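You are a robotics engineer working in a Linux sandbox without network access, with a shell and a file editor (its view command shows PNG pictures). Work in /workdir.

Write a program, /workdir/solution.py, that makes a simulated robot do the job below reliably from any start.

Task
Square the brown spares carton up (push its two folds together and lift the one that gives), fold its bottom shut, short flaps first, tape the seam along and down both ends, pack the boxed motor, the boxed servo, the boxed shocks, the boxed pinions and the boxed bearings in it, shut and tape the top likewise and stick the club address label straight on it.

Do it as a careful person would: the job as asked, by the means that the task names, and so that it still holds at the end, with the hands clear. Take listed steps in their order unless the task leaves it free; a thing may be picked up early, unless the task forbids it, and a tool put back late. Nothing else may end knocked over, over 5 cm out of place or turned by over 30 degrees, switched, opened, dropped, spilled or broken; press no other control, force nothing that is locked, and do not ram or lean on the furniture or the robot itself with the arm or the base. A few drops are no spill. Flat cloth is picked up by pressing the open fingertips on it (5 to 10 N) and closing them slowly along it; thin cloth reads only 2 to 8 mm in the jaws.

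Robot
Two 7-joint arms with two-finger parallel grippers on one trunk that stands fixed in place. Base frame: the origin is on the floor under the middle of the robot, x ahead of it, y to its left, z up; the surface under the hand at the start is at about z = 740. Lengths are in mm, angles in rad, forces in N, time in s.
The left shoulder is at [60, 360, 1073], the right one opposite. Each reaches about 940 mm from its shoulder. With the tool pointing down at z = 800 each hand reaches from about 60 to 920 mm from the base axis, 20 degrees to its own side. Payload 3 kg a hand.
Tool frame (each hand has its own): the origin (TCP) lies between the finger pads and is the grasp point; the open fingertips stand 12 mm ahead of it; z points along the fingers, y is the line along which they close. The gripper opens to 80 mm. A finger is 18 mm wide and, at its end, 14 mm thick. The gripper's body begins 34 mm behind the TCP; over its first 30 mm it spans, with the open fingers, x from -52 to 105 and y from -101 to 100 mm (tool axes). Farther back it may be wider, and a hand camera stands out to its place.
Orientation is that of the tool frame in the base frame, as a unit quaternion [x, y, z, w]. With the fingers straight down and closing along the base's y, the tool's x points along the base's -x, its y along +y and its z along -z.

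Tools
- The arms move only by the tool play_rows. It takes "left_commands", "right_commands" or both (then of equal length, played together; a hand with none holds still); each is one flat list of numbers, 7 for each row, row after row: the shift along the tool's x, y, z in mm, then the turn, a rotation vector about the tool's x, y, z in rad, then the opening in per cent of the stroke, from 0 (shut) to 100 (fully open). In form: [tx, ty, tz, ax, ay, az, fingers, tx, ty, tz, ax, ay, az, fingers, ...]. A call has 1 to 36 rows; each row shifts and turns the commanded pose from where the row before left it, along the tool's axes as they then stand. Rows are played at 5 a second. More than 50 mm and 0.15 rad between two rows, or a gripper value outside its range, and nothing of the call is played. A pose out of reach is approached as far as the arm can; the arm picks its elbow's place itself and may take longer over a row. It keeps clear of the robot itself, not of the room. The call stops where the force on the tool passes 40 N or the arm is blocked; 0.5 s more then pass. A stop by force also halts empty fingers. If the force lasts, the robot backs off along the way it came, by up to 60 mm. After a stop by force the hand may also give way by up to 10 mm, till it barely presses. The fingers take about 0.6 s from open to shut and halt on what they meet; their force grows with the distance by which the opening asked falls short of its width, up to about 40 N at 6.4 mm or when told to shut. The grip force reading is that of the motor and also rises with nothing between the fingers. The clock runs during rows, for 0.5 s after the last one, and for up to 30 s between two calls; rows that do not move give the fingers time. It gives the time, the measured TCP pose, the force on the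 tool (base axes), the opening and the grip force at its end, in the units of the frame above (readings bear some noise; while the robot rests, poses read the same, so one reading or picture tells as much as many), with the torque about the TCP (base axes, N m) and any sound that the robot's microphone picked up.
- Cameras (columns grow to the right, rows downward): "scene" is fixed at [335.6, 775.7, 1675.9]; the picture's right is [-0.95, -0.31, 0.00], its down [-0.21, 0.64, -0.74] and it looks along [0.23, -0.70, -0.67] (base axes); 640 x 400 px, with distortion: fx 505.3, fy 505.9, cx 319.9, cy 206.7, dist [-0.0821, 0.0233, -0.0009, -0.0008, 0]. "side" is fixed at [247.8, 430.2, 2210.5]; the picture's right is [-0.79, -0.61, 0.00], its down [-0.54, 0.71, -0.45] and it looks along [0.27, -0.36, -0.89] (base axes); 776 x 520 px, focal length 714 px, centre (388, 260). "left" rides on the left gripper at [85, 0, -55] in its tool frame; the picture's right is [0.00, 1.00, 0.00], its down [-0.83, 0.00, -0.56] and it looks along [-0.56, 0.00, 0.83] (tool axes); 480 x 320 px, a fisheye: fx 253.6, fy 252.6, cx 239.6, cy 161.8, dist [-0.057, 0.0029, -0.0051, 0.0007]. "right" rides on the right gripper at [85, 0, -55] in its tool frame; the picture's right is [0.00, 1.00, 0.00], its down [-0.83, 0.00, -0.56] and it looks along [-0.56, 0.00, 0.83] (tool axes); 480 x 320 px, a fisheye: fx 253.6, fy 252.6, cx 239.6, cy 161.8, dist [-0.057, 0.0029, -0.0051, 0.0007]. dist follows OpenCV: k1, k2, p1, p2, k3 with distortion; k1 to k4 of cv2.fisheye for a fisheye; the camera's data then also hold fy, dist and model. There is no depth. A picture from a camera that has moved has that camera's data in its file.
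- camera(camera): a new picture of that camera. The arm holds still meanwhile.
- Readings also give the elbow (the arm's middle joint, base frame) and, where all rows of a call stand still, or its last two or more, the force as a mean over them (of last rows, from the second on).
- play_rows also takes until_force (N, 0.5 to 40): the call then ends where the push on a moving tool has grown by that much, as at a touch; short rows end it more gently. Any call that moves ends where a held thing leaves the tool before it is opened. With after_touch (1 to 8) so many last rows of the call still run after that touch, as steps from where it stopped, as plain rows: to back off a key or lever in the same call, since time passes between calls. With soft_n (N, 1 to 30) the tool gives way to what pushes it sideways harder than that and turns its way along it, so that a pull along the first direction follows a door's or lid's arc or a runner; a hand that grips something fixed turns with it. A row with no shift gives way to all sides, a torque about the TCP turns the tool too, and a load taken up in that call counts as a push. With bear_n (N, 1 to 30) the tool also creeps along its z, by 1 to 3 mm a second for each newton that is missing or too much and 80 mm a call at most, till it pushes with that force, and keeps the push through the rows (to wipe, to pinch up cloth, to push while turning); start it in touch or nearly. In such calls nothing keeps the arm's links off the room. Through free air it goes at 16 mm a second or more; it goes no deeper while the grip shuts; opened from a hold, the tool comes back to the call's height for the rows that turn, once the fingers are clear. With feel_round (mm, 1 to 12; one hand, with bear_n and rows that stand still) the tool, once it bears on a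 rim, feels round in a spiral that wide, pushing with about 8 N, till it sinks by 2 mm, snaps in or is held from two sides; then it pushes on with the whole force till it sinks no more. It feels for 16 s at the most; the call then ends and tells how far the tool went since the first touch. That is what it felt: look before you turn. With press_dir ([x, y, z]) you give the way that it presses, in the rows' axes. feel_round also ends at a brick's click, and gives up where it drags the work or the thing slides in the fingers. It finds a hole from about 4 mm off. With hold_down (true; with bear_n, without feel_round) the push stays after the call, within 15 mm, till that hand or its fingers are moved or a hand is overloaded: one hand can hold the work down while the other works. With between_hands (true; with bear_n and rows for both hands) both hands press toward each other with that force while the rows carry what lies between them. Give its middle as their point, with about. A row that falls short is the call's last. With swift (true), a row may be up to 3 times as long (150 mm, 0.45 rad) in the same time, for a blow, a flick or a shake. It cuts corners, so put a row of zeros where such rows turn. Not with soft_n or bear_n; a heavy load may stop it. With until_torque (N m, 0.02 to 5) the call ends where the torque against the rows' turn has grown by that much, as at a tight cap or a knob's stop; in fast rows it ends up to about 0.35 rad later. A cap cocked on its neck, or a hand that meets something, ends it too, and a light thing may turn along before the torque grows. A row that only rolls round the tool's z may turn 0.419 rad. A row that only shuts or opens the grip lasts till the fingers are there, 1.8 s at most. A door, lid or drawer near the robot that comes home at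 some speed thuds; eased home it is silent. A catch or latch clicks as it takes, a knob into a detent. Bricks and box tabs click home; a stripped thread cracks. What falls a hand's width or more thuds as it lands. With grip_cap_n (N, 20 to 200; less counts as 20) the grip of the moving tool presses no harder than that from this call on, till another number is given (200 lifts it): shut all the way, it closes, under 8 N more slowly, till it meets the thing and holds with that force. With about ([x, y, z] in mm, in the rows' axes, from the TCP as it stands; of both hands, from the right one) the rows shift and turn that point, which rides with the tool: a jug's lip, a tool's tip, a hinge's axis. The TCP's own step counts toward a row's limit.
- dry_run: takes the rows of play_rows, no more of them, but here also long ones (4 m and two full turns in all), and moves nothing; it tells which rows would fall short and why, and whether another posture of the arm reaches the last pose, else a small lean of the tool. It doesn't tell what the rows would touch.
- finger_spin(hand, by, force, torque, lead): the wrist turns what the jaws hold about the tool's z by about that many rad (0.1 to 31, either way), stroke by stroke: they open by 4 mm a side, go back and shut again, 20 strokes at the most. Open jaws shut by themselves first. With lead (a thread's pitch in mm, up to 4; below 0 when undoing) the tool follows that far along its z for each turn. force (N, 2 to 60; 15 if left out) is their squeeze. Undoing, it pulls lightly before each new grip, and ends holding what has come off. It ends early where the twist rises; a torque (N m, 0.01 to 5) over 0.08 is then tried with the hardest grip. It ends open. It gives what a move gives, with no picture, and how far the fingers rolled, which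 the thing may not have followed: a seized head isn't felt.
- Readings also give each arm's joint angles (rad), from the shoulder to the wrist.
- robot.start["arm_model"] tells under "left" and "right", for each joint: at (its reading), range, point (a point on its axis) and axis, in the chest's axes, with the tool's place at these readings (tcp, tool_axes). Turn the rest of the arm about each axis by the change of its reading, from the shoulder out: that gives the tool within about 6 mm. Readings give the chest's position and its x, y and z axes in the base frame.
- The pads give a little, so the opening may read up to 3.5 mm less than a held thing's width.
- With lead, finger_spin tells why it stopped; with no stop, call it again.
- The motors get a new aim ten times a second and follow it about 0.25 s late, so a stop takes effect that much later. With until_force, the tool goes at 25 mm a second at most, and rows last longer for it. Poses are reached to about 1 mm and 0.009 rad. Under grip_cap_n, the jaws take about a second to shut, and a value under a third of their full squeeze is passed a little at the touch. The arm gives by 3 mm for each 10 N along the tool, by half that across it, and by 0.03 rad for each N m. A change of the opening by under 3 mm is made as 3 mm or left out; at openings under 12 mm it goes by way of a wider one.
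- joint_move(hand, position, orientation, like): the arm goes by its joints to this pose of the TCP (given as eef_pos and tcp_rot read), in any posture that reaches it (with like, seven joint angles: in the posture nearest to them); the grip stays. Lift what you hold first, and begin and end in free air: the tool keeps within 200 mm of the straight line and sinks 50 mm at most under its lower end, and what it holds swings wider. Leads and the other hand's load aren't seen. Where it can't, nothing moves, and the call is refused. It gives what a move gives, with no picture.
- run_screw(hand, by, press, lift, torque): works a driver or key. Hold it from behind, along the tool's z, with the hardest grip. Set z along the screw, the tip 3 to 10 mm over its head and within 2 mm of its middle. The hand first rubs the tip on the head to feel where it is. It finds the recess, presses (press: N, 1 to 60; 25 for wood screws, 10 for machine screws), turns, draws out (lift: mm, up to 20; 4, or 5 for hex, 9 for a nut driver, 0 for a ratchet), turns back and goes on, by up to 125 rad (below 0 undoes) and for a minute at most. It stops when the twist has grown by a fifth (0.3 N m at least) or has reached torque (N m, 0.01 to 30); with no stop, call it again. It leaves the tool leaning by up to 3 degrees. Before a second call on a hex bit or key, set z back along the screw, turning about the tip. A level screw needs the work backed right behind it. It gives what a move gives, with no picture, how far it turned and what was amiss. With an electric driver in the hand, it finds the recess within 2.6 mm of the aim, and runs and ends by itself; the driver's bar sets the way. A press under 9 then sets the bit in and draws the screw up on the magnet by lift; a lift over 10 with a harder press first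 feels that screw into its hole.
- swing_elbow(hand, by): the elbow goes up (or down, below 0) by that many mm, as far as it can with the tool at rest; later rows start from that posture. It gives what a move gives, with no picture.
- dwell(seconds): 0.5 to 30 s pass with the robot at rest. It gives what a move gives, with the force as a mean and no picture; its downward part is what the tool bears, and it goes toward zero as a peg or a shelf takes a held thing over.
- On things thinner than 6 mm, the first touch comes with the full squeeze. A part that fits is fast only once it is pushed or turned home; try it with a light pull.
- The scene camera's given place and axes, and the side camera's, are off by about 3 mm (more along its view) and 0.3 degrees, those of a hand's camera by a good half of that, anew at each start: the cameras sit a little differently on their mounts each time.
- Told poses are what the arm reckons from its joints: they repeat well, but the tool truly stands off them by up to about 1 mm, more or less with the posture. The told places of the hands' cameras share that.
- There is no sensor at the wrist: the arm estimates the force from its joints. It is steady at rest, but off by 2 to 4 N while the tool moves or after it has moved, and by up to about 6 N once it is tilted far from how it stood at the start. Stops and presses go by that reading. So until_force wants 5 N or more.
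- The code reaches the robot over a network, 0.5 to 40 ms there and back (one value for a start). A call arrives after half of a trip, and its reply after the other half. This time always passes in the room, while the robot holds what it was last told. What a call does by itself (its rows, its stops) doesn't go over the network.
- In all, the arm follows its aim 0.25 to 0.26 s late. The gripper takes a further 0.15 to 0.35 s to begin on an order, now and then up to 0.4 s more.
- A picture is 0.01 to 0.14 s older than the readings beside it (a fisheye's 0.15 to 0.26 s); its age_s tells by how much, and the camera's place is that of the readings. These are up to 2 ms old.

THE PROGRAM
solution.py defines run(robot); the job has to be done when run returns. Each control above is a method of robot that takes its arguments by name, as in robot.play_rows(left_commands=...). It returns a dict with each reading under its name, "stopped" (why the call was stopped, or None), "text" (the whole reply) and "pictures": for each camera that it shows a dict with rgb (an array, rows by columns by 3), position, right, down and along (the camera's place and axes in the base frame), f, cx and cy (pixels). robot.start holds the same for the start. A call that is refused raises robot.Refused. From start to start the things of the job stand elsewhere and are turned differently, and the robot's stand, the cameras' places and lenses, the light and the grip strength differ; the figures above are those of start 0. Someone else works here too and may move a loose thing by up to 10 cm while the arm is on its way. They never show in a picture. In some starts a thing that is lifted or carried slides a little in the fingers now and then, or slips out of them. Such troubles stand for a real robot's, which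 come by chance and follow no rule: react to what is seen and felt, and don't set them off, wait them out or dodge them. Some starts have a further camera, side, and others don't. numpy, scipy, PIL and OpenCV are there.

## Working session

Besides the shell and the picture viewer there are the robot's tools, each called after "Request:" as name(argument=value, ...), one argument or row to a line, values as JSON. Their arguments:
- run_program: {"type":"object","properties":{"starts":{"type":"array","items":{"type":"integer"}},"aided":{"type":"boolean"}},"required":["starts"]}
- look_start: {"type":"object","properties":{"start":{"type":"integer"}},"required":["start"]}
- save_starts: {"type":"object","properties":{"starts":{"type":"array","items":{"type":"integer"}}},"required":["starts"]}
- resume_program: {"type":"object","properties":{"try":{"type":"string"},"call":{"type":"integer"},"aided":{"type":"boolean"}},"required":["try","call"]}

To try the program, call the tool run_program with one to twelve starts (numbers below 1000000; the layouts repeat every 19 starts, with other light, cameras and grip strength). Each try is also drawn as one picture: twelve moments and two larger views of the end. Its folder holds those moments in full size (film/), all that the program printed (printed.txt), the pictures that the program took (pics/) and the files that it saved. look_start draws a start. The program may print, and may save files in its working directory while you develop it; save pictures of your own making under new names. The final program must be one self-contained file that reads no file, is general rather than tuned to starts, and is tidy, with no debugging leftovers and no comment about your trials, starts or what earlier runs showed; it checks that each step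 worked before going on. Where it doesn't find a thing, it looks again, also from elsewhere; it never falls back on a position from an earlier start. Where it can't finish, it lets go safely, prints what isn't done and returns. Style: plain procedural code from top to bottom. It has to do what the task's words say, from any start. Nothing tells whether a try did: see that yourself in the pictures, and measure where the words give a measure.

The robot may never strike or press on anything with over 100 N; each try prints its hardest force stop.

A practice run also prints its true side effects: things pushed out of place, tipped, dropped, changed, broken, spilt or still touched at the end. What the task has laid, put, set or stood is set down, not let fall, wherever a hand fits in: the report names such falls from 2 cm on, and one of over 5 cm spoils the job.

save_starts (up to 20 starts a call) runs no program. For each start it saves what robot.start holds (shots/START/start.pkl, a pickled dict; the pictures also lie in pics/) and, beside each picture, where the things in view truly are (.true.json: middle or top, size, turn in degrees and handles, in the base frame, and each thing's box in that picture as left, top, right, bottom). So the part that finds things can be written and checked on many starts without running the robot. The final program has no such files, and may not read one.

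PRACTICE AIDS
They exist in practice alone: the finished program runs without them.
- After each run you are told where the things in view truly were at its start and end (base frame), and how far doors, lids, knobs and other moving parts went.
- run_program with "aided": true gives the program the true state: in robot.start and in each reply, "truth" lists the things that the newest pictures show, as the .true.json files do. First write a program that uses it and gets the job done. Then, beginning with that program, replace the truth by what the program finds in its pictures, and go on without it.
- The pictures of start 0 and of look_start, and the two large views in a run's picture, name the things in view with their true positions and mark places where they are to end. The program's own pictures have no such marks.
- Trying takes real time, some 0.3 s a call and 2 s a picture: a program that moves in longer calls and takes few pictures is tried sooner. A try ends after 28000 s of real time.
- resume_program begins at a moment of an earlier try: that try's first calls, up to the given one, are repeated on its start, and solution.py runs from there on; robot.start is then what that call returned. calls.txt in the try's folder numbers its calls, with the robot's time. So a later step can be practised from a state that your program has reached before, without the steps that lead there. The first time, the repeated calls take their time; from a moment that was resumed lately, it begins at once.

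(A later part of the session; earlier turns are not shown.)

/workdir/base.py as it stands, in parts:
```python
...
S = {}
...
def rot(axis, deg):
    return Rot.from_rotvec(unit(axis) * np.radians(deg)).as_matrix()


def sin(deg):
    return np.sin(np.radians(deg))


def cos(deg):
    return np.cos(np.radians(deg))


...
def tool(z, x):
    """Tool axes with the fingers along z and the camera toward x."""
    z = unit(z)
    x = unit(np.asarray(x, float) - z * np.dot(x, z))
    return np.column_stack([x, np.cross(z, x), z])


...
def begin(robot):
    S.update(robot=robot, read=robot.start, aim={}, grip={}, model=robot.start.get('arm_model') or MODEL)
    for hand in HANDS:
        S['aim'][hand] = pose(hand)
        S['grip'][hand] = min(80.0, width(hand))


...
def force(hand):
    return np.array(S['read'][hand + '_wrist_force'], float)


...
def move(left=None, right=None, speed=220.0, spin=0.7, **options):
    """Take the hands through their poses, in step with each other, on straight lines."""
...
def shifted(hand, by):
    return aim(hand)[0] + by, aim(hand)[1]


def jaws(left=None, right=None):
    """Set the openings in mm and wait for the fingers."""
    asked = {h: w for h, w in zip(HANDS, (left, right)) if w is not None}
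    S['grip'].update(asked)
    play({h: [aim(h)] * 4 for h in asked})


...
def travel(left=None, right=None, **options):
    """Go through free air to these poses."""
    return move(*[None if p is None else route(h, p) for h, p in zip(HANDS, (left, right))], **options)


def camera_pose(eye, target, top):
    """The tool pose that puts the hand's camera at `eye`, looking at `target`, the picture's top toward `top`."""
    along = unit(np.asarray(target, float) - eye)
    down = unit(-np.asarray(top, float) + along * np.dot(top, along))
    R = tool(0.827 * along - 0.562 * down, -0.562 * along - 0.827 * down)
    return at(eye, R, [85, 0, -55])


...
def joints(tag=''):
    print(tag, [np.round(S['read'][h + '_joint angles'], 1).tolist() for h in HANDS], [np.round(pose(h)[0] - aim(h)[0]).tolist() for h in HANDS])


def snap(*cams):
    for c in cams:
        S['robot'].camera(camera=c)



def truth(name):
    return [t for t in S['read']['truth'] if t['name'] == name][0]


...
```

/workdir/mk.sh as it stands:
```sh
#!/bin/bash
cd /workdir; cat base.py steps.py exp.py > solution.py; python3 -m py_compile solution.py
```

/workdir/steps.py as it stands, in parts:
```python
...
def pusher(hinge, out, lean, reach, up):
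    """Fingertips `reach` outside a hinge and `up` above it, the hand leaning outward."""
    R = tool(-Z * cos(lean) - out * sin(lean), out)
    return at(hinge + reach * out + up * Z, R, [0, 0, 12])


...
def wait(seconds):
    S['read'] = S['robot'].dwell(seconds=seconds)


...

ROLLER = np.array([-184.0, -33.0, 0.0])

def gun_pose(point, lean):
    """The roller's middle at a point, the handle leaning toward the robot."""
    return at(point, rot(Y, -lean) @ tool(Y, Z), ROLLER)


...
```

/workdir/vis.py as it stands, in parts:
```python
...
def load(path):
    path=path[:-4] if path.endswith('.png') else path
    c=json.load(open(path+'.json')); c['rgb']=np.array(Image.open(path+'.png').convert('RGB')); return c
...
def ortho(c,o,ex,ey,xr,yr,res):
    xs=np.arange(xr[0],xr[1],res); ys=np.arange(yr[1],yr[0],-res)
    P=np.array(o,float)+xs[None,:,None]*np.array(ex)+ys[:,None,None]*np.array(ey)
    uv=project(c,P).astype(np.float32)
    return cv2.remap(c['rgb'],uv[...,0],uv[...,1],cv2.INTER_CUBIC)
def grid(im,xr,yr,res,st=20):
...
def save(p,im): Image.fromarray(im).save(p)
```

View /workdir/v/a.png

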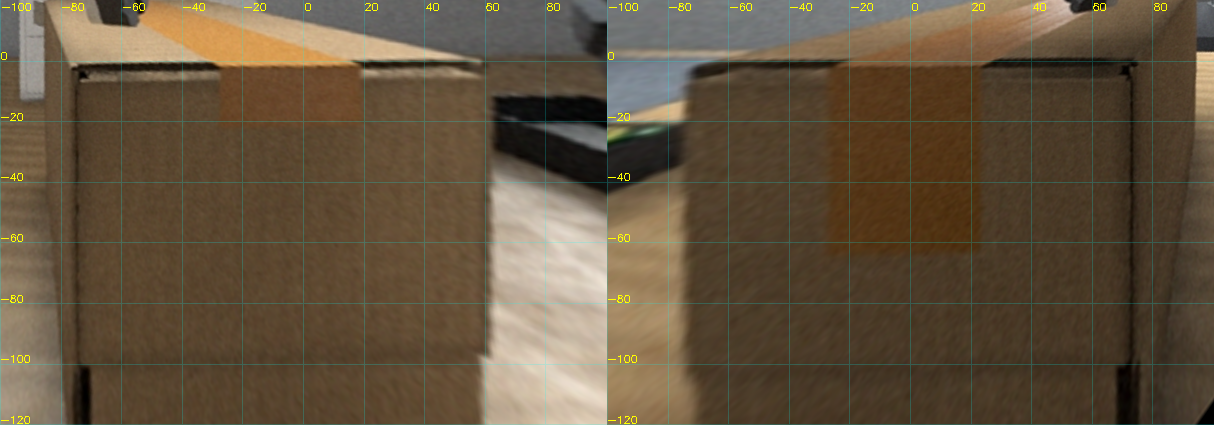

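```bash
cd /workdir; cat > exp.py <<'E'
STAGE=0
FAKE=False
def g(tag):
    r=S['read']
    print(tag,'w',r['right_gripper_width'],'F',np.round(force('right')-S['f0']),'T',np.round(r['right_ft_torque'],1)[1],'L',np.round(force('left')), truth('brown spares carton inside')['top'][0])
def run(robot):
    begin(robot); S['grip'].update(right=0,left=80)
    top=np.array([567,-81,912.]); S['f0']=np.array([0,-1,-5.])
    S['aim']['left']=pusher(top+58*Y,Y,40,0,3.5); S['aim']['right']=gun_pose(top-100*X+11*Z,45)
    move(left=shifted('left',1.5*Z)); g('l')
    K=top-104*X+2*Z
    arc=[gun_pose(K+(12-np.interp(t,[0,30,45,60,90],[3,.5,0,2,8]))*(cos(t)*Z-sin(t)*X),45+t/15) for t in range(0,91,15)]
    move(right=arc,speed=20); g('corner'); joints()
    for d in (20,40,60,78):
        move(right=gun_pose(K-0*X-d*Z,52),speed=30); g('%d'%d); 
    joints()
    for l in (48,45,42,39,36):
        move(right=gun_pose(K-np.interp(l,[36,52],[6,0])*X-78*Z,l),speed=25); g('lean%d'%l)
    move(right=gun_pose(K-45*X-70*Z,36),speed=25); g('off')
    move(right=gun_pose(K-45*X+40*Z,19),speed=60); g('up')
    move(right=gun_pose(top-50*X+100*Z-200*Y,0),speed=120)
    move(left=shifted('left', 80 * Z + 60 * Y))
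    q = camera_pose(top + [-215, 90, 40], top-104*X-30*Z, -Z)
    travel(left=pusher(top + 220 * Y, Y, 10, 0, 130))
    travel(left=(q[0] + 80 * Z, q[1])); move(left=q); wait(1); joints()
    snap('left')
E
./mk.sh
```

```text
(no output)
```

Request:
resume_program(
  try="028_start8",
  call=73,
  aided=true,
)

```text
start 8: the program crashed; ended at 188 s after 1 calls; force stops 0; side effects: spares carton back bottom is still touched; carton gun is still touched; picture: runs/031_start8/film.png
truly, at the start (base frame, mm): brown spares carton middle [549.0, -82.0, 742.0], turned -92.0 degrees; boxed motor middle [483.0, 188.0, 760.0], turned 128.0 degrees; brown spares carton inside top [504.0, -81.0, 813.0], turned -92.0 degrees; boxed servo middle [605.0, 142.0, 753.0], turned -39.0 degrees; boxed shocks middle [710.0, 103.0, 751.0], turned 34.0 degrees; boxed pinions middle [419.0, 65.0, 750.0], turned -47.0 degrees; boxed bearings middle [762.0, -72.0, 752.0], turned -163.0 degrees; club address label middle [848.0, 153.0, 815.0], turned -89.0 degrees; brown spares carton back top flap middle [630.0, -225.0, 751.0], turned to 0.0 degrees (shut 90.0, open 0.0); brown spares carton right top flap middle [625.0, -255.0, 744.0], turned to -0.0 degrees (shut 90.0, open 0.0); brown spares carton back wall middle [544.0, -222.0, 751.0], turned to 178.0 degrees (shut 90.0, open 0.0); brown spares carton right wall middle [543.0, -253.0, 744.0], turned to 2.0 degrees (shut 90.0, open 0.0); red tape gun middle [674.0, -398.0, 769.0], turned 10.0 degrees; brown spares carton front top flap middle [635.0, -85.0, 742.0], turned to 0.0 degrees (shut 90.0, open 0.0); brown spares carton back bottom flap middle [458.0, -219.0, 751.0], turned to 0.0 degrees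 (shut 90.0, open 0.0); brown spares carton left top flap middle [632.0, -55.0, 748.0], turned to 0.0 degrees (shut 90.0, open 0.0)
truly, at the end (base frame, mm): brown spares carton middle [567.0, -153.0, 861.0], turned 0.0 degrees; boxed motor middle [483.0, 188.0, 760.0], turned 128.0 degrees; brown spares carton inside top [567.0, -81.0, 906.0], turned 0.0 degrees; boxed servo middle [553.0, 177.0, 753.0], turned -36.0 degrees; boxed pinions middle [419.0, 65.0, 750.0], turned -47.0 degrees; boxed bearings middle [762.0, -72.0, 752.0], turned -163.0 degrees; club address label middle [848.0, 153.0, 815.0], turned -89.0 degrees; brown spares carton back bottom flap middle [567.0, -45.0, 912.0], turned to 90.3 degrees (shut 90.0, open 0.0); brown spares carton back wall middle [567.0, -9.0, 861.0], turned to 90.2 degrees (shut 90.0, open 0.0); red tape gun middle [403.0, -83.0, 1059.0], turned 0.0 degrees; brown spares carton right bottom flap middle [633.0, -81.0, 908.0], turned to 90.0 degrees (shut 90.0, open 0.0); brown spares carton left bottom flap middle [501.0, -81.0, 908.0], turned to 90.0 degrees (shut 90.0, open 0.0); brown spares carton front bottom flap middle [567.0, -117.0, 912.0], turned to 90.3 degrees (shut 90.0, open 0.0); brown spares carton right wall middle [669.0, -81.0, 861.0], turned to 89.8 degrees (shut 90.0, open 0.0); brown spares carton left wall middle [465.0, -81.0, 861.0], turned to 89.8 degrees (shut 90.0, open 0.0); brown spares carton back top flap middle [567.0, -10.0, 775.0], turned to 0.9 degrees (shut 90.0, open 0.0)
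truly, parts that move: brown spares carton back top flap turns from 90 (shut) to 0 (open) degrees: 0 at the start, 0 to 1 on the way, 0.9 at the end; brown spares carton right top flap turns from 90 (shut) to 0 (open) degrees: -0 at the start, -0 to -0 on the way, 0 at the end; brown spares carton back wall turns from 90 (shut) to 0 (open) degrees: 178 at the start, 90.2 to 178 on the way, 90.2 at the end; brown spares carton right wall turns from 90 (shut) to 0 (open) degrees: 2 at the start, 2 to 89.8 on the way, 89.8 at the end; brown spares carton front top flap turns from 90 (shut) to 0 (open) degrees: 0 at the start, 0 to 1 on the way, 1 at the end; brown spares carton back bottom flap turns from 90 (shut) to 0 (open) degrees: 0 at the start, 0 to 90.3 on the way, 90.3 at the end; brown spares carton left top flap turns from 90 (shut) to 0 (open) degrees: 0 at the start, 0 to 0 on the way, -0 at the end; brown spares carton right bottom flap turns from 90 (shut) to 0 (open) degrees: 90 at the start, 90 to 90 on the way, 90 at the end
Traceback (most recent call last):
  File "solution.py", line 402, in run
    move(left=shifted('left',1.5*Z)); g('l')
                                      ~^^^^^
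  File "solution.py", line 397, in g
    print(tag,'w',r['right_gripper_width'],'F',np.round(force('right')-S['f0']),'T',np.round(r['right_ft_torque'],1)[1],'L',np.round(force('left')), truth('brown spares carton inside')['top'][0])
                                                                                                                                                     ~~~~~^^^^^^^^^^^^^^^^^^^^^^^^^^^^^^
  File "solution.py", line 220, in truth
    return [t for t in S['read']['truth'] if t['name'] == name][0]
           ~~~~~~~~~~~~~~~~~~~~~~~~~~~~~~~~~~~~~~~~~~~~~~~~~~~~^^^
IndexError: list index out of range
```

```bash
cd /workdir; sed -i "s/, truth('brown spares carton inside')\['top'\]\[0\])/, [t['centre'][0] for t in r['truth'] if t['name']=='brown spares carton'])/" exp.py; ./mk.sh
```

```text
(no output)
```

Request:
resume_program(
  try="028_start8",
  call=73,
  aided=true,
)

```text
start 8: the program ran to its end; ended at 215 s after 20 calls; force stops 0; side effects: carton gun is still touched; picture: runs/032_start8/film.png
truly, at the start (base frame, mm): brown spares carton middle [549.0, -82.0, 742.0], turned -92.0 degrees; boxed motor middle [483.0, 188.0, 760.0], turned 128.0 degrees; brown spares carton inside top [504.0, -81.0, 813.0], turned -92.0 degrees; boxed servo middle [605.0, 142.0, 753.0], turned -39.0 degrees; boxed shocks middle [710.0, 103.0, 751.0], turned 34.0 degrees; boxed pinions middle [419.0, 65.0, 750.0], turned -47.0 degrees; boxed bearings middle [762.0, -72.0, 752.0], turned -163.0 degrees; club address label middle [848.0, 153.0, 815.0], turned -89.0 degrees; brown spares carton back top flap middle [630.0, -225.0, 751.0], turned to 0.0 degrees (shut 90.0, open 0.0); brown spares carton right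 top flap middle [625.0, -255.0, 744.0], turned to -0.0 degrees (shut 90.0, open 0.0); brown spares carton back wall middle [544.0, -222.0, 751.0], turned to 178.0 degrees (shut 90.0, open 0.0); brown spares carton right wall middle [543.0, -253.0, 744.0], turned to 2.0 degrees (shut 90.0, open 0.0); red tape gun middle [674.0, -398.0, 769.0], turned 10.0 degrees; brown spares carton front top flap middle [635.0, -85.0, 742.0], turned to 0.0 degrees (shut 90.0, open 0.0); brown spares carton back bottom flap middle [458.0, -219.0, 751.0], turned to 0.0 degrees (shut 90.0, open 0.0); brown spares carton left top flap middle [632.0, -55.0, 748.0], turned to 0.0 degrees (shut 90.0, open 0.0)
truly, at the end (base frame, mm): brown spares carton middle [571.0, -146.0, 861.0], turned 2.0 degrees; boxed motor middle [483.0, 188.0, 760.0], turned 128.0 degrees; brown spares carton inside top [569.0, -74.0, 906.0], turned 2.0 degrees; boxed servo middle [553.0, 177.0, 753.0], turned -36.0 degrees; boxed shocks middle [710.0, 103.0, 751.0], turned 34.0 degrees; boxed pinions middle [419.0, 65.0, 750.0], turned -47.0 degrees; boxed bearings middle [762.0, -72.0, 752.0], turned -163.0 degrees; club address label middle [848.0, 153.0, 815.0], turned -89.0 degrees; red tape gun middle [567.0, -283.0, 1151.0], turned 19.0 degrees; brown spares carton left bottom flap middle [503.0, -76.0, 908.0], turned to 89.9 degrees (shut 90.0, open 0.0); brown spares carton left wall middle [467.0, -77.0, 861.0], turned to 89.8 degrees (shut 90.0, open 0.0); brown spares carton back bottom flap middle [568.0, -38.0, 912.0], turned to 90.3 degrees (shut 90.0, open 0.0); brown spares carton front bottom flap middle [570.0, -110.0, 912.0], turned to 90.3 degrees (shut 90.0, open 0.0); brown spares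 carton back wall middle [567.0, -2.0, 861.0], turned to 90.2 degrees (shut 90.0, open 0.0); brown spares carton left top flap middle [467.0, -77.0, 779.0], turned to -0.0 degrees (shut 90.0, open 0.0); brown spares carton right bottom flap middle [635.0, -72.0, 908.0], turned to 89.9 degrees (shut 90.0, open 0.0)
truly, parts that move: brown spares carton back top flap turns from 90 (shut) to 0 (open) degrees: 0 at the start, 0 to 2.6 on the way, 1.7 at the end; brown spares carton right top flap turns from 90 (shut) to 0 (open) degrees: -0 at the start, -0 to -0 on the way, 0 at the end; brown spares carton back wall turns from 90 (shut) to 0 (open) degrees: 178 at the start, 90.2 to 178 on the way, 90.2 at the end; brown spares carton right wall turns from 90 (shut) to 0 (open) degrees: 2 at the start, 2 to 2 on the way, 2 at the end; brown spares carton front top flap turns from 90 (shut) to 0 (open) degrees: 0 at the start, 0 to 1.3 on the way, 1.2 at the end; brown spares carton back bottom flap turns from 90 (shut) to 0 (open) degrees: 0 at the start, 0 to 90.3 on the way, 90.3 at the end; brown spares carton left top flap turns from 90 (shut) to 0 (open) degrees: 0 at the start, 0 to 0 on the way, -0 at the end; brown spares carton right bottom flap turns from 90 (shut) to 0 (open) degrees: 90 at the start, 89.9 to 90 on the way, 89.9 at the end
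l w 22.2 F [2. 0. 5.] T -0.6 L [-6.  1. 25.] [567.0]
  !! heard: rip
corner w 22.4 F [-2. -0. -1.] T 0.6 L [-5.  0. 25.] [567.0]
 [[1.2, 0.5, -0.8, 2.0, 1.4, 0.9, -2.0], [-0.1, -0.4, 0.5, 2.9, 1.9, 1.6, -0.3]] [[0.0, 1.0, 2.0], [-1.0, 1.0, -2.0]]
20 w 22.8 F [-5.  0.  2.] T 0.5 L [-5. -1. 25.] [567.0]
40 w 23.0 F [-3. -0.  1.] T 0.6 L [-5. -0. 26.] [567.0]
60 w 23.0 F [-2. -0.  1.] T 0.4 L [-4. -0. 25.] [567.0]
78 w 23.0 F [-3.  0.  1.] T 0.5 L [-4. -0. 25.] [567.0]
 [[1.2, 0.5, -0.8, 2.0, 1.4, 0.9, -2.0], [-0.2, -0.1, 0.5, 2.9, 1.8, 1.5, -0.6]] [[1.0, 1.0, 2.0], [-1.0, 1.0, -1.0]]
lean48 w 23.0 F [-9.  1. -0.] T 0.4 L [-4. -1. 24.] [569.0]
lean45 w 23.0 F [-11.  -0.   2.] T 0.5 L [ 1.  0. 22.] [571.0]
lean42 w 23.0 F [-17.  -2.   6.] T 0.5 L [ 3.  0. 22.] [572.0]
lean39 w 23.2 F [-21.  -2.  11.] T 0.5 L [ 6.  0. 22.] [573.0]
lean36 w 24.1 F [-22.  -1.  15.] T 0.6 L [ 7. -0. 20.] [574.0]
  !! heard: snap
off w 23.9 F [ 2. -1.  0.] T 0.0 L [ 5. -0. 22.] [574.0]
up w 22.2 F [ 0. -1. -2.] T 0.0 L [ 4. -0. 22.] [573.0]
 [[1.3, 0.1, -0.5, 2.5, -0.3, 0.0, 0.5], [-0.4, -0.0, 0.1, 2.2, 1.4, 1.8, 1.0]] [[0.0, 2.0, -6.0], [-1.0, -0.0, -2.0]]
```

```bash
cd /workdir; cat > t.py <<'E'
from vis import *
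import sys,glob
f=sorted(glob.glob(sorted(glob.glob('runs/*'))[-1]+'/pics/*left.png'))[-1]
c=load(f); 
a=grid(ortho(c,[465,-77,914],[0,-1,0],[0,0,1],(-100,100),(-120,20),.4),(-100,100),(-120,20),.4)
b=np.zeros((350,480,3),np.uint8); b[:320]=c['rgb']
save('v/a.png',np.hstack([a[:350],b])); print(c['age_s'] if 'age_s' in c else '', c['position'])
E
python3 t.py
```

```text
0.224 [352.4, 10.4, 946.3]
```

View /workdir/v/a.png

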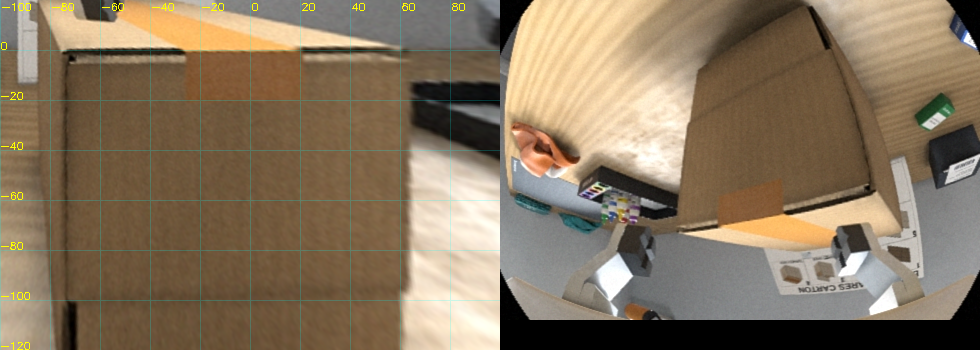

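```bash
cd /workdir; ls runs/028_start8 runs/028_start8/film; cut -c1-150 runs/028_start8/printed.txt | tail -50; ls runs/028_start8/pics
```

```text
runs/028_start8:
calls.txt
film
film.png
pics
printed.txt
solution.py

runs/028_start8/film:
00_152s.png
01_152s.png
02_161s.png
03_161s.png
04_170s.png
05_170s.png
06_183s.png
07_183s.png
08_194s.png
09_194s.png
10_204s.png
11_204s.png
let go C[567, -152, 861] y0 t90 I[567, -81, 906] y0 Kbf=90 Kw=90 fbf=90 lbf=90 ltf=0 lw=90 rbf=90 | L [ 0  0 -1] R [ 1 -1  7]
 [[0.7, -0.2, 0.0, 2.8, -0.0, 0.0, 0.0], [-0.2, 0.2, 0.4, 2.2, 1.6, 1.4, 0.6]] [[-0.0, 1.0, -6.0], [1.0, 0.0, 2.0]]
side C[567, -153, 861] y0 t90 I[567, -82, 906] y0 Kbf=90 Kw=90 fbf=90 lbf=90 lw=90 rbf=90 rw=90 | L [-6  1 28] R [ 1 -1  7]
  !! heard: rip, rip, rip, rip
  !! heard: rip, rip, rip
end w 22.2 F [2. 0. 5.] T -0.6 L [-4. -0. 27.]
 C[567, -153, 861] y0 t90 I[567, -81, 906] y0 Kbf=90 Kw=90 fbf=90 lbf=90 lw=90 rbf=90 rw=90 | L [-4  0 27] R [ 2 -1  0]
corner w 22.0 F [-14.  -1.  19.] T -0.5 L [-2. -0. 26.]
 [[1.2, 0.5, -0.8, 2.0, 1.4, 0.9, -2.0], [-0.1, -0.5, 0.5, 3.0, 1.9, 1.6, -0.4]] [[0.0, 2.0, 4.0], [-4.0, 2.0, 2.0]]
  !! stopped in row 6 (right hand): the force on the tool passed its limit at 43 N (the readings are from after the stop); the commanded pose is now t
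30 w 22.8 F [-0.  1.  0.] T 0.2 L [-0. -2.  5.]
60 w 23.0 F [-1. -1.  1.] T 0.1 L [-1. -1.  6.]
 C[578, -151, 862] y2 t90 I[576, -79, 906] y2 Kbf=90 Kw=90 fbf=90 lbf=90 lw=90 rbf=90 rw=90 | L [-1 -1  6] R [-1 -2 -4]
 [[1.2, 0.5, -0.8, 2.0, 1.4, 0.9, -2.0], [-0.2, -0.2, 0.5, 2.9, 1.9, 1.5, -0.6]] [[7.0, 4.0, 4.0], [1.0, 0.0, 1.0]]
lean45 w 23.0 F [-1. -0. -1.] T 0.1 L [-1. -1.  7.]
lean38 w 23.0 F [-1. -0. -2.] T 0.1 L [-1. -1.  6.]
lean31 w 23.0 F [-1.  0. -0.] T 0.1 L [-1. -1.  6.]
lean24 w 22.8 F [-2.  0. -0.] T -0.0 L [-0. -0.  6.]
pull w 22.8 F [ 0. -0.  1.] T -0.0 L [-1. -1.  6.]
off w 22.6 F [ 2. -0.  0.] T -0.0 L [-1. -1.  6.]
107_side.json
107_side.png
```

View /workdir/runs/032_start8/film.png

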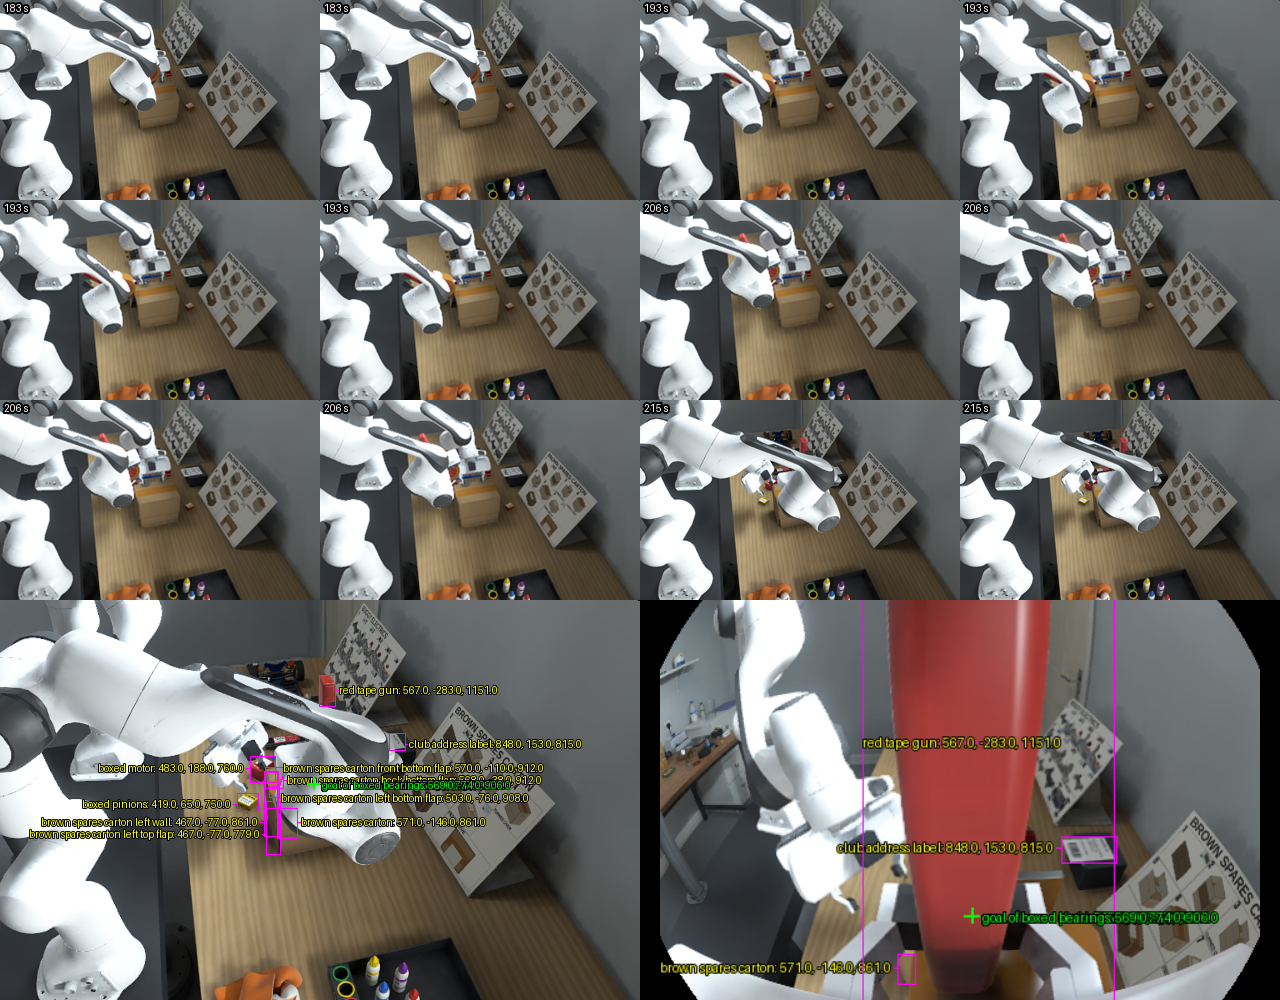

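```bash
cd /workdir; cut -c1-120 runs/027_start8/printed.txt | tail -22; grep -n "def run" -A32 runs/027_start8/solution.py | cut -c1-170; cat > exp.py <<'E'
STAGE=0
FAKE=False
def g(tag):
    r=S['read']
    print(tag,'w',r['right_gripper_width'],'F',np.round(force('right')-S['f0']),'T',np.round(r['right_ft_torque'],1)[1],'L',np.round(force('left')))
def run(robot):
    begin(robot); S['grip'].update(right=0,left=80)
    top=np.array([567,-81,912.]); S['f0']=np.array([0,-1,-5.])
    S['aim']['left']=pusher(top+58*Y,Y,40,0,3.5); S['aim']['right']=gun_pose(top-100*X+11*Z,45)
    move(left=shifted('left',1.5*Z)); g('l')
    K=top-104*X+2*Z
    arc=[gun_pose(K+(12-np.interp(t,[0,30,45,60,90],[3,.5,0,2,6]))*(cos(t)*Z-sin(t)*X),45+t/18) for t in range(0,91,15)]
    move(right=arc,speed=20); g('corner')
    move(right=gun_pose(K-6*X-66*Z,50),speed=60); g('66'); 
    move(right=gun_pose(K-11*X-66*Z,50),speed=60); g('ease'); 
    move(left=shifted('left', 80 * Z + 60 * Y))
    travel(left=pusher(top + 220 * Y, Y, 10, 0, 130))
    for eye in ([-135,150,10],[-190,140,-30]):
        q = camera_pose(top + eye, top-120*X-30*Z, -Z)
        travel(left=(q[0] + 80 * Z+40*Y, q[1])); move(left=q); wait(1); joints()
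        snap('left')
E
./mk.sh; python3 - <<'E'
E
```

```text
held C[567, -153, 861] y0 t90 I[567, -81, 906] y0 Kbf=90 Kw=90 fbf=90 ftf=1 lbf=90 ltf=0 lw=90 rbf=90 | L [ 0  0 15] R [
112 w 22.0 F [ 5.  0. -1.] T [ 0.44 -0.66  0.1 ] L [ 0.  0. 15.] [('red tape gun', [766.0, -83.0, 987.0])] 
  !! heard: rip
106 w 22.4 F [6. 0. 1.] T [ 0.42 -0.78 -0.07] L [-0.  0. 15.] [('red tape gun', [762.0, -83.0, 987.0])] 
100 w 23.0 F [ 6. -1.  1.] T [ 0.37 -0.98  0.03] L [-0.  0. 15.] [('red tape gun', [757.0, -83.0, 988.0])] 
up w 23.2 F [ 4.  0. -2.] T [ 0.48 -0.69 -0.21] L [-1.  0. 16.] [('red tape gun', [757.0, -83.0, 1032.0])] 
  !! heard: rip, rip, rip
edge w 22.0 F [2. 0. 2.] T [ 0.47 -0.15 -0.03] L [ 0. -1. 15.] [('red tape gun', [697.0, -83.0, 1066.0])] 
  !! heard: rip, rip
top w 21.9 F [2. 0. 3.] T [ 0.5  -0.04  0.04] L [ 0. -1. 15.] [('red tape gun', [631.0, -83.0, 1073.0])] 
 C[567, -153, 861] y0 t90 I[567, -81, 906] y0 Kbf=90 Kw=90 fbf=90 lbf=90 ltf=0 lw=90 rbf=90 | L [ 0 -1 15] R [ 2 -1 -1]
  !! heard: rip
top w 21.9 F [3. 0. 5.] T [0.52 0.03 0.08] L [ 1. -1. 15.] [('red tape gun', [611.0, -83.0, 1073.0])] 
lifted w 21.9 F [ 0.  0. -2.] T [ 0.63 -0.05 -0.21] L [-0. -1. 16.] [('red tape gun', [611.0, -83.0, 1100.0])] 
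388:def run(robot):
389-    begin(robot); S['grip'].update(right=0,left=60)
390-    top=np.array([567,-81,912.]); S['f0']=force('right')
391-    move(left=shifted('left',-6*Z),speed=20); show('held')
392-    for d in (112,106,100):
393-        move(right=gun_pose(top+d*X-50*Z,-15),speed=30); g(str(d))
394-    move(right=gun_pose(top+d*X-5*Z,-15),speed=25); g('up')
395-    move(right=[gun_pose(top+d*X+6*Z,-12),gun_pose(top+95*X+12*Z,-8),gun_pose(top+80*X+12*Z,0)],speed=20); g('edge'); snap('side','left')
396-    move(right=gun_pose(top+40*X+12*Z,10),speed=25); g('top'); show()
397-    move(right=gun_pose(top+20*X+12*Z,10),speed=25); g('top'); snap('side','left')
398-    move(right=gun_pose(top+20*X+40*Z,10),speed=25); g('lifted'); snap('side','left','scene')
```

Request:
resume_program(
  try="028_start8",
  call=73,
  aided=true,
)

```text
start 8: the program crashed; ended at 202 s after 12 calls; force stops 0; side effects: carton gun is still touched; picture: runs/033_start8/film.png
truly, at the start (base frame, mm): brown spares carton middle [549.0, -82.0, 742.0], turned -92.0 degrees; boxed motor middle [483.0, 188.0, 760.0], turned 128.0 degrees; brown spares carton inside top [504.0, -81.0, 813.0], turned -92.0 degrees; boxed servo middle [605.0, 142.0, 753.0], turned -39.0 degrees; boxed shocks middle [710.0, 103.0, 751.0], turned 34.0 degrees; boxed pinions middle [419.0, 65.0, 750.0], turned -47.0 degrees; boxed bearings middle [762.0, -72.0, 752.0], turned -163.0 degrees; club address label middle [848.0, 153.0, 815.0], turned -89.0 degrees; brown spares carton back top flap middle [630.0, -225.0, 751.0], turned to 0.0 degrees (shut 90.0, open 0.0); brown spares carton right top flap middle [625.0, -255.0, 744.0], turned to -0.0 degrees (shut 90.0, open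 0.0); brown spares carton back wall middle [544.0, -222.0, 751.0], turned to 178.0 degrees (shut 90.0, open 0.0); brown spares carton right wall middle [543.0, -253.0, 744.0], turned to 2.0 degrees (shut 90.0, open 0.0); red tape gun middle [674.0, -398.0, 769.0], turned 10.0 degrees; brown spares carton front top flap middle [635.0, -85.0, 742.0], turned to 0.0 degrees (shut 90.0, open 0.0); brown spares carton back bottom flap middle [458.0, -219.0, 751.0], turned to 0.0 degrees (shut 90.0, open 0.0); brown spares carton left top flap middle [632.0, -55.0, 748.0], turned to 0.0 degrees (shut 90.0, open 0.0)
truly, at the end (base frame, mm): brown spares carton middle [568.0, -148.0, 861.0], turned 1.0 degrees; boxed motor middle [483.0, 188.0, 760.0], turned 128.0 degrees; brown spares carton inside top [567.0, -77.0, 906.0], turned 1.0 degrees; boxed servo middle [553.0, 177.0, 753.0], turned -36.0 degrees; boxed pinions middle [419.0, 65.0, 750.0], turned -47.0 degrees; boxed bearings middle [762.0, -72.0, 752.0], turned -163.0 degrees; club address label middle [848.0, 153.0, 815.0], turned -89.0 degrees; red tape gun middle [377.0, -82.0, 975.0], turned 0.0 degrees; brown spares carton left bottom flap middle [501.0, -77.0, 908.0], turned to 90.0 degrees (shut 90.0, open 0.0); brown spares carton left wall middle [466.0, -77.0, 861.0], turned to 89.8 degrees (shut 90.0, open 0.0); brown spares carton back bottom flap middle [567.0, -40.0, 912.0], turned to 90.3 degrees (shut 90.0, open 0.0); brown spares carton back wall middle [567.0, -5.0, 861.0], turned to 90.2 degrees (shut 90.0, open 0.0); brown spares carton front bottom flap middle [568.0, -113.0, 912.0], turned to 90.3 degrees (shut 90.0, open 0.0); brown spares carton left top flap middle [466.0, -77.0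, 779.0], turned to -0.0 degrees (shut 90.0, open 0.0); brown spares carton right bottom flap middle [634.0, -76.0, 908.0], turned to 90.0 degrees (shut 90.0, open 0.0); brown spares carton back top flap middle [567.0, -5.0, 775.0], turned to 1.2 degrees (shut 90.0, open 0.0)
truly, parts that move: brown spares carton back top flap turns from 90 (shut) to 0 (open) degrees: 0 at the start, 0 to 1.3 on the way, 1.2 at the end; brown spares carton right top flap turns from 90 (shut) to 0 (open) degrees: -0 at the start, -0 to -0 on the way, 0 at the end; brown spares carton back wall turns from 90 (shut) to 0 (open) degrees: 178 at the start, 90.2 to 178 on the way, 90.2 at the end; brown spares carton right wall turns from 90 (shut) to 0 (open) degrees: 2 at the start, 2 to 89.8 on the way, 89.8 at the end; brown spares carton front top flap turns from 90 (shut) to 0 (open) degrees: 0 at the start, 0 to 1.2 on the way, 1.2 at the end; brown spares carton back bottom flap turns from 90 (shut) to 0 (open) degrees: 0 at the start, 0 to 90.3 on the way, 90.3 at the end; brown spares carton left top flap turns from 90 (shut) to 0 (open) degrees: 0 at the start, 0 to 0 on the way, -0 at the end; brown spares carton right bottom flap turns from 90 (shut) to 0 (open) degrees: 90 at the start, 90 to 90 on the way, 90 at the end
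l w 22.2 F [2. 0. 5.] T -0.6 L [-6.  1. 25.]
  !! heard: rip
corner w 22.0 F [-4.  0.  1.] T 0.6 L [-5. -0. 26.]
66 w 22.2 F [-3.  0.  1.] T 0.4 L [-5. -0. 25.]
ease w 22.2 F [ 0. -0. -0.] T 0.1 L [-5. -0. 25.]
 [[2.6, -0.5, -1.8, 2.5, 0.8, 0.0, -1.6], [-0.2, -0.2, 0.5, 2.9, 1.9, 1.5, -0.5]] [[0.0, 1.0, -6.0], [1.0, 1.0, -2.0]]
  !! left hand out of reach, approached as far as the arm can: row 1 (row 1: joint 6 at its end (1 is at the shoulder); short by 7.0 mm and 0.0 rad)
reach [[2.4, -0.6, -1.7, 2.8, -0.0, -0.6, -0.7], [-0.2, -0.2, 0.5, 2.9, 1.9, 1.5, -0.5]] [[0.0, 31.0, 53.0], [1.0, 1.0, -2.0]]
Traceback (most recent call last):
  File "solution.py", line 412, in run
    travel(left=(q[0] + 80 * Z+40*Y, q[1])); move(left=q); wait(1); joints()
                                             ~~~~^^^^^^^^
  File "solution.py", line 102, in move
    return play(dense, **options)
  File "solution.py", line 124, in play
    joints('reach'); raise Failed('out of reach')
                     ^^^^^^^^^^^^^^^^^^^^^^^^^^^^
<run_path>.Failed: out of reach
```

```bash
cd /workdir; python3 -c "
from PIL import Image
import glob
f=sorted(glob.glob('runs/033_start8/pics/*left.png'))[-1]
Image.open(f).rotate(180).resize((1200,800),Image.LANCZOS).save('v/a.png')"
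```

```text
(no output)
```

View /workdir/v/a.png

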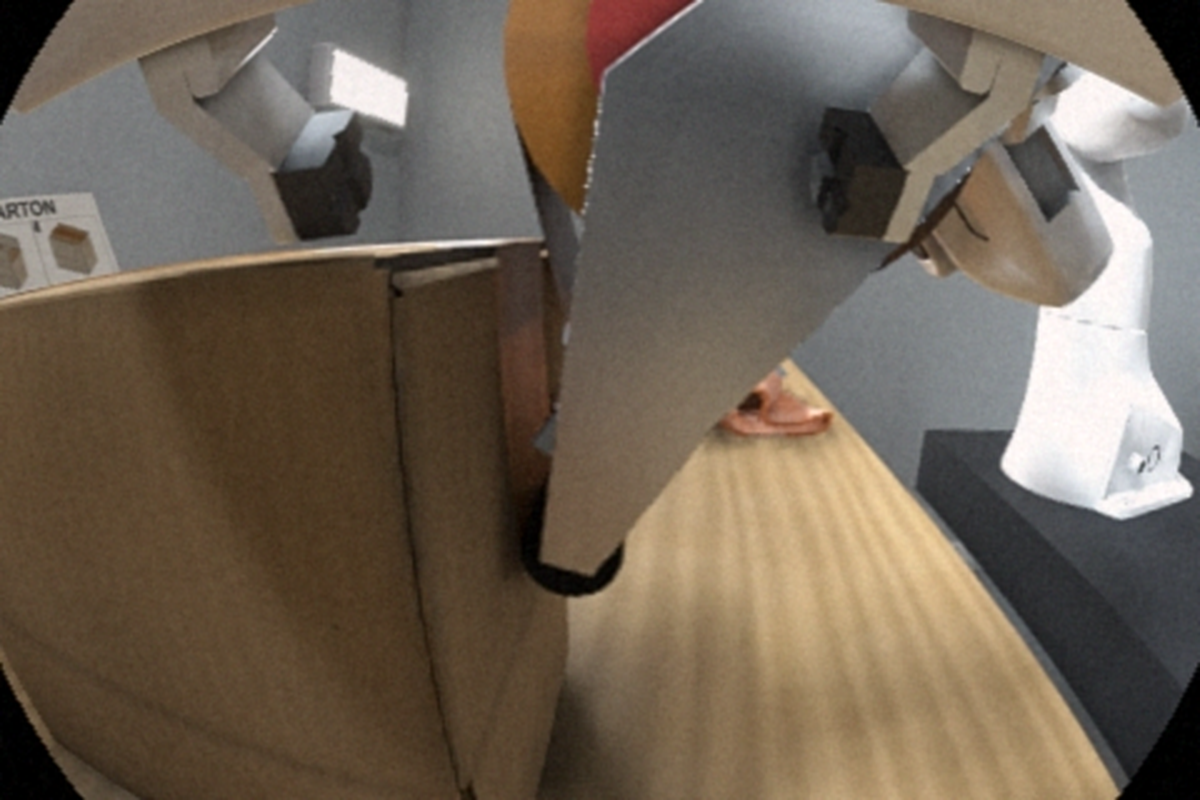

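```bash
cd /workdir
cat > exp.py <<'E'
STAGE=0
FAKE=False
def g(tag):
    r=S['read']
    print(tag,'w',r['right_gripper_width'],'F',np.round(force('right')-S['f0']),'T',np.round(r['right_ft_torque'],1)[1],'L',np.round(force('left')), np.round(r['right_joint angles'][3],2))
def run(robot):
    begin(robot); S['grip'].update(right=0,left=80)
    top=np.array([567,-81,912.]); S['f0']=np.array([0,-1,-5.])
    S['aim']['left']=pusher(top+58*Y,Y,40,0,3.5); S['aim']['right']=gun_pose(top-100*X+11*Z,45)
    move(left=shifted('left',1.5*Z)); g('l')
    K=top-104*X+2*Z
    arc=[gun_pose(K+(12-np.interp(t,[0,30,45,60,90],[3,.5,0,1,3]))*(cos(t)*Z-sin(t)*X),45+t/18) for t in range(0,91,15)]
    move(right=arc,speed=20); g('corner')
    move(right=gun_pose(K-9*X-66*Z,55),speed=60); g('66'); 
    for l,i in ((55,10),(55,16),(65,8),(65,12),(75,6),(75,9)):
        move(right=gun_pose(K-(12-i)*X-66*Z,l),speed=25); g('lean%d %d'%(l,i))
    move(right=gun_pose(K-8*X-66*Z,50),speed=60); g('back'); 
    for l in (46,43,40,37):
        move(right=gun_pose(K-8*X-66*Z,l),speed=25); g('lean%d'%l)
    move(right=gun_pose(K-45*X-70*Z,36),speed=25); g('off')
    move(right=gun_pose(K-45*X+40*Z,19),speed=60); g('up')
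    move(right=gun_pose(top-50*X+100*Z-200*Y,0),speed=120)
    move(left=shifted('left', 80 * Z + 60 * Y))
    q = camera_pose(top + [-215, 90, 40], top-104*X-30*Z, -Z)
    travel(left=pusher(top + 220 * Y, Y, 10, 0, 130))
    travel(left=(q[0] + 80 * Z, q[1])); move(left=q)
    snap('left')
E
./mk.sh
```

```text
(no output)
```

Request:
resume_program(
  try="028_start8",
  call=73,
  aided=true,
)

```text
start 8: the program ran to its end; ended at 220 s after 22 calls; force stops 0; side effects: carton gun is still touched; picture: runs/034_start8/film.png
truly, at the start (base frame, mm): brown spares carton middle [549.0, -82.0, 742.0], turned -92.0 degrees; boxed motor middle [483.0, 188.0, 760.0], turned 128.0 degrees; brown spares carton inside top [504.0, -81.0, 813.0], turned -92.0 degrees; boxed servo middle [605.0, 142.0, 753.0], turned -39.0 degrees; boxed shocks middle [710.0, 103.0, 751.0], turned 34.0 degrees; boxed pinions middle [419.0, 65.0, 750.0], turned -47.0 degrees; boxed bearings middle [762.0, -72.0, 752.0], turned -163.0 degrees; club address label middle [848.0, 153.0, 815.0], turned -89.0 degrees; brown spares carton back top flap middle [630.0, -225.0, 751.0], turned to 0.0 degrees (shut 90.0, open 0.0); brown spares carton right top flap middle [625.0, -255.0, 744.0], turned to -0.0 degrees (shut 90.0, open 0.0); brown spares carton back wall middle [544.0, -222.0, 751.0], turned to 178.0 degrees (shut 90.0, open 0.0); brown spares carton right wall middle [543.0, -253.0, 744.0], turned to 2.0 degrees (shut 90.0, open 0.0); red tape gun middle [674.0, -398.0, 769.0], turned 10.0 degrees; brown spares carton front top flap middle [635.0, -85.0, 742.0], turned to 0.0 degrees (shut 90.0, open 0.0); brown spares carton back bottom flap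 middle [458.0, -219.0, 751.0], turned to 0.0 degrees (shut 90.0, open 0.0); brown spares carton left top flap middle [632.0, -55.0, 748.0], turned to 0.0 degrees (shut 90.0, open 0.0)
truly, at the end (base frame, mm): brown spares carton middle [569.0, -148.0, 861.0], turned 1.0 degrees; boxed motor middle [483.0, 188.0, 760.0], turned 128.0 degrees; brown spares carton inside top [568.0, -76.0, 906.0], turned 1.0 degrees; boxed servo middle [553.0, 177.0, 753.0], turned -36.0 degrees; boxed shocks middle [710.0, 103.0, 751.0], turned 34.0 degrees; boxed pinions middle [419.0, 65.0, 750.0], turned -47.0 degrees; boxed bearings middle [762.0, -72.0, 752.0], turned -163.0 degrees; club address label middle [848.0, 153.0, 815.0], turned -89.0 degrees; red tape gun middle [569.0, -284.0, 1150.0], turned -61.0 degrees; brown spares carton left bottom flap middle [502.0, -77.0, 908.0], turned to 89.9 degrees (shut 90.0, open 0.0); brown spares carton left wall middle [466.0, -77.0, 861.0], turned to 89.8 degrees (shut 90.0, open 0.0); brown spares carton back bottom flap middle [568.0, -40.0, 912.0], turned to 90.3 degrees (shut 90.0, open 0.0); brown spares carton front bottom flap middle [568.0, -112.0, 912.0], turned to 90.3 degrees (shut 90.0, open 0.0); brown spares carton back wall middle [568.0, -4.0, 861.0], turned to 90.2 degrees (shut 90.0, open 0.0); brown spares carton left top flap middle [466.0, -77.0, 779.0], turned to -0.0 degrees (shut 90.0, open 0.0); brown spares carton right bottom flap middle [634.0, -75.0, 908.0], turned to 89.9 degrees (shut 90.0, open 0.0)
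truly, parts that move: brown spares carton back top flap turns from 90 (shut) to 0 (open) degrees: 0 at the start, 0 to 1.5 on the way, 1.5 at the end; brown spares carton right top flap turns from 90 (shut) to 0 (open) degrees: -0 at the start, -0 to -0 on the way, 0 at the end; brown spares carton back wall turns from 90 (shut) to 0 (open) degrees: 178 at the start, 90.2 to 178 on the way, 90.2 at the end; brown spares carton right wall turns from 90 (shut) to 0 (open) degrees: 2 at the start, 2 to 2 on the way, 2 at the end; brown spares carton front top flap turns from 90 (shut) to 0 (open) degrees: 0 at the start, 0 to 1.3 on the way, 1.3 at the end; brown spares carton back bottom flap turns from 90 (shut) to 0 (open) degrees: 0 at the start, 0 to 90.3 on the way, 90.3 at the end; brown spares carton left top flap turns from 90 (shut) to 0 (open) degrees: 0 at the start, 0 to 0 on the way, -0 at the end; brown spares carton right bottom flap turns from 90 (shut) to 0 (open) degrees: 90 at the start, 89.9 to 90 on the way, 89.9 at the end
l w 22.2 F [2. 0. 5.] T -0.6 L [-6.  1. 25.] 2.88
  !! heard: rip
corner w 22.0 F [-3. -0.  0.] T 0.5 L [-5.  0. 25.] 2.95
66 w 22.0 F [-0. -0.  0.] T 0.2 L [-6.  0. 26.] 2.94
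lean55 10 w 22.8 F [-4.  0. -0.] T 0.6 L [-5. -0. 25.] 2.92
lean55 16 w 23.8 F [-4.  1. -0.] T 0.6 L [-5. -0. 26.] 2.9
lean65 8 w 23.9 F [1. 0. 0.] T 0.1 L [-5.  0. 26.] 2.95
lean65 12 w 23.9 F [-1. -0.  0.] T 0.1 L [-5. -0. 25.] 2.94
lean75 6 w 23.9 F [-0. -1.  1.] T 0.1 L [-6. -0. 25.] 2.96
lean75 9 w 23.9 F [-2. -1.  1.] T 0.2 L [-4. -1. 24.] 2.95
back w 23.8 F [-1. -1. -1.] T 0.1 L [-6.  0. 26.] 2.91
lean46 w 23.8 F [-1. -0. -0.] T 0.0 L [-5.  0. 25.] 2.88
lean43 w 23.8 F [-2. -0. -0.] T 0.1 L [-5. -1. 25.] 2.86
lean40 w 23.8 F [-4. -1.  0.] T 0.2 L [-3. -1. 24.] 2.84
lean37 w 23.8 F [-11.  -1.   6.] T 0.4 L [-1. -1. 24.] 2.83
off w 23.8 F [ 2. -0.  0.] T 0.1 L [-1. -1. 24.] 2.92
up w 22.4 F [ 0. -0. -2.] T -0.0 L [-3. -1. 24.] 2.77
  !! heard: snap
```

```bash
cd /workdir
python3 - <<'E'
import re
s=open('steps.py').read()
s=s[:s.index('ROLLER = ')]
s+='''GUN_TILT = 20
GUN_GRIP = np.array([-44.0, -19.0, 3.0]), tool([-sin(GUN_TILT), 0, -cos(GUN_TILT)], -X)
ROLLER = np.array([142.0, -52.0, 0.0])


def gun_pose(point, a, lean):
    """The hand's pose that has the roller's middle at a point and the handle leaning back against a."""
    gx, gy = a * sin(lean) - Z * cos(lean), a * cos(lean) + Z * sin(lean)
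    G = np.column_stack([gx, gy, np.cross(gx, gy)])
    return point + G @ (GUN_GRIP[0] - ROLLER), G @ GUN_GRIP[1]


def take_gun(centre, yaw):
    G = rot(Z, yaw)
    grip = np.array([*centre[:2], 767.0]) + G @ GUN_GRIP[0], G @ GUN_GRIP[1]
    S['grip'].update(right=60)
    travel(right=(grip[0] + 200 * Z, grip[1]))
    move(right=(grip[0] + 30 * Z, grip[1]), speed=150)
    move(right=grip, speed=50); g('at gun')
    jaws(right=0); g('grip')
    move(right=(grip[0] + 260 * Z, grip[1]), speed=150); g('lifted')
    return grip


def hold_flaps(top, a):
    down = lambda up: pusher(top - 78 * a, -a, 20, 0, up)
    S['grip'].update(left=60)
    travel(left=down(90))
    move(left=[down(50), down(0)], speed=50)


def g(tag):
    r=S['read']
    print(tag,'w',r['right_gripper_width'],r['right_grasp_force'],'F',np.round(force('right')),'T',np.round(r['right_ft_torque'],1)[1],'L',np.round(force('left')), np.round(r['right_joint angles'],1)[[3,5,6]])
'''
open('steps.py','w').write(s)
E
cat > exp.py <<'E'
STAGE=0
FAKE=False
def run(robot):
    begin(robot); S['grip'].update(right=80,left=80)
    top=np.array([567,-81,912.]); a=X; b=Y
    print([k for k in S['read'] if not k.startswith(('left','right'))])
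    take_gun([674,-398],10)
    P=lambda s,up,l: gun_pose(top+s*a+(2+up)*Z,a,l)
    hold_flaps(top,a); g('held')
    travel(right=P(135,70,-15))
    move(right=P(125,-52,-15),speed=80); g('free')
    for i in (4,8):
        move(right=P(116-i,-52,-15),speed=30); g('in%d'%i)
    move(right=P(108,-4,-15),speed=40); g('up')
    arc=[P(104+(12-i)*cos(t),(12-i)*sin(t),l) for t,i,l in ((0,8,-15),(30,4,-13),(60,2.5,-10),(90,2.5,-7))]
    move(right=arc,speed=20); g('edge')
    move(right=[P(80,9.5,0),P(25,9.5,5)],speed=40); g('mid')
    move(left=shifted('left',25*Z),speed=60)
    move(left=shifted('left',50*Z+120*b-20*a))
    travel(left=pusher(top+58*b,b,40,30,60)); 
    move(left=[pusher(top+58*b,b,40,0,25),pusher(top+58*b,b,40,0,5)],speed=40); g('side')
    move(right=P(-100,9.5,45),speed=40); g('end')
    arc=[P(-104-(12-i)*sin(t),(12-i)*cos(t),45+t/9) for t,i in ((0,2.5),(15,2),(30,1),(45,.5),(60,1),(75,2),(90,3))]
    move(right=arc,speed=20); g('corner')
    move(right=P(-116+5,-25,65),speed=30); g('25')
    move(right=P(-116+6,-50,68),speed=30); g('50')
    move(right=P(-116+7,-64,68),speed=30); g('64')
E
./mk.sh; python3 fake.py 8 2>&1 | grep fake
```

```text
fake time 50.50000000000001 calls 23
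```

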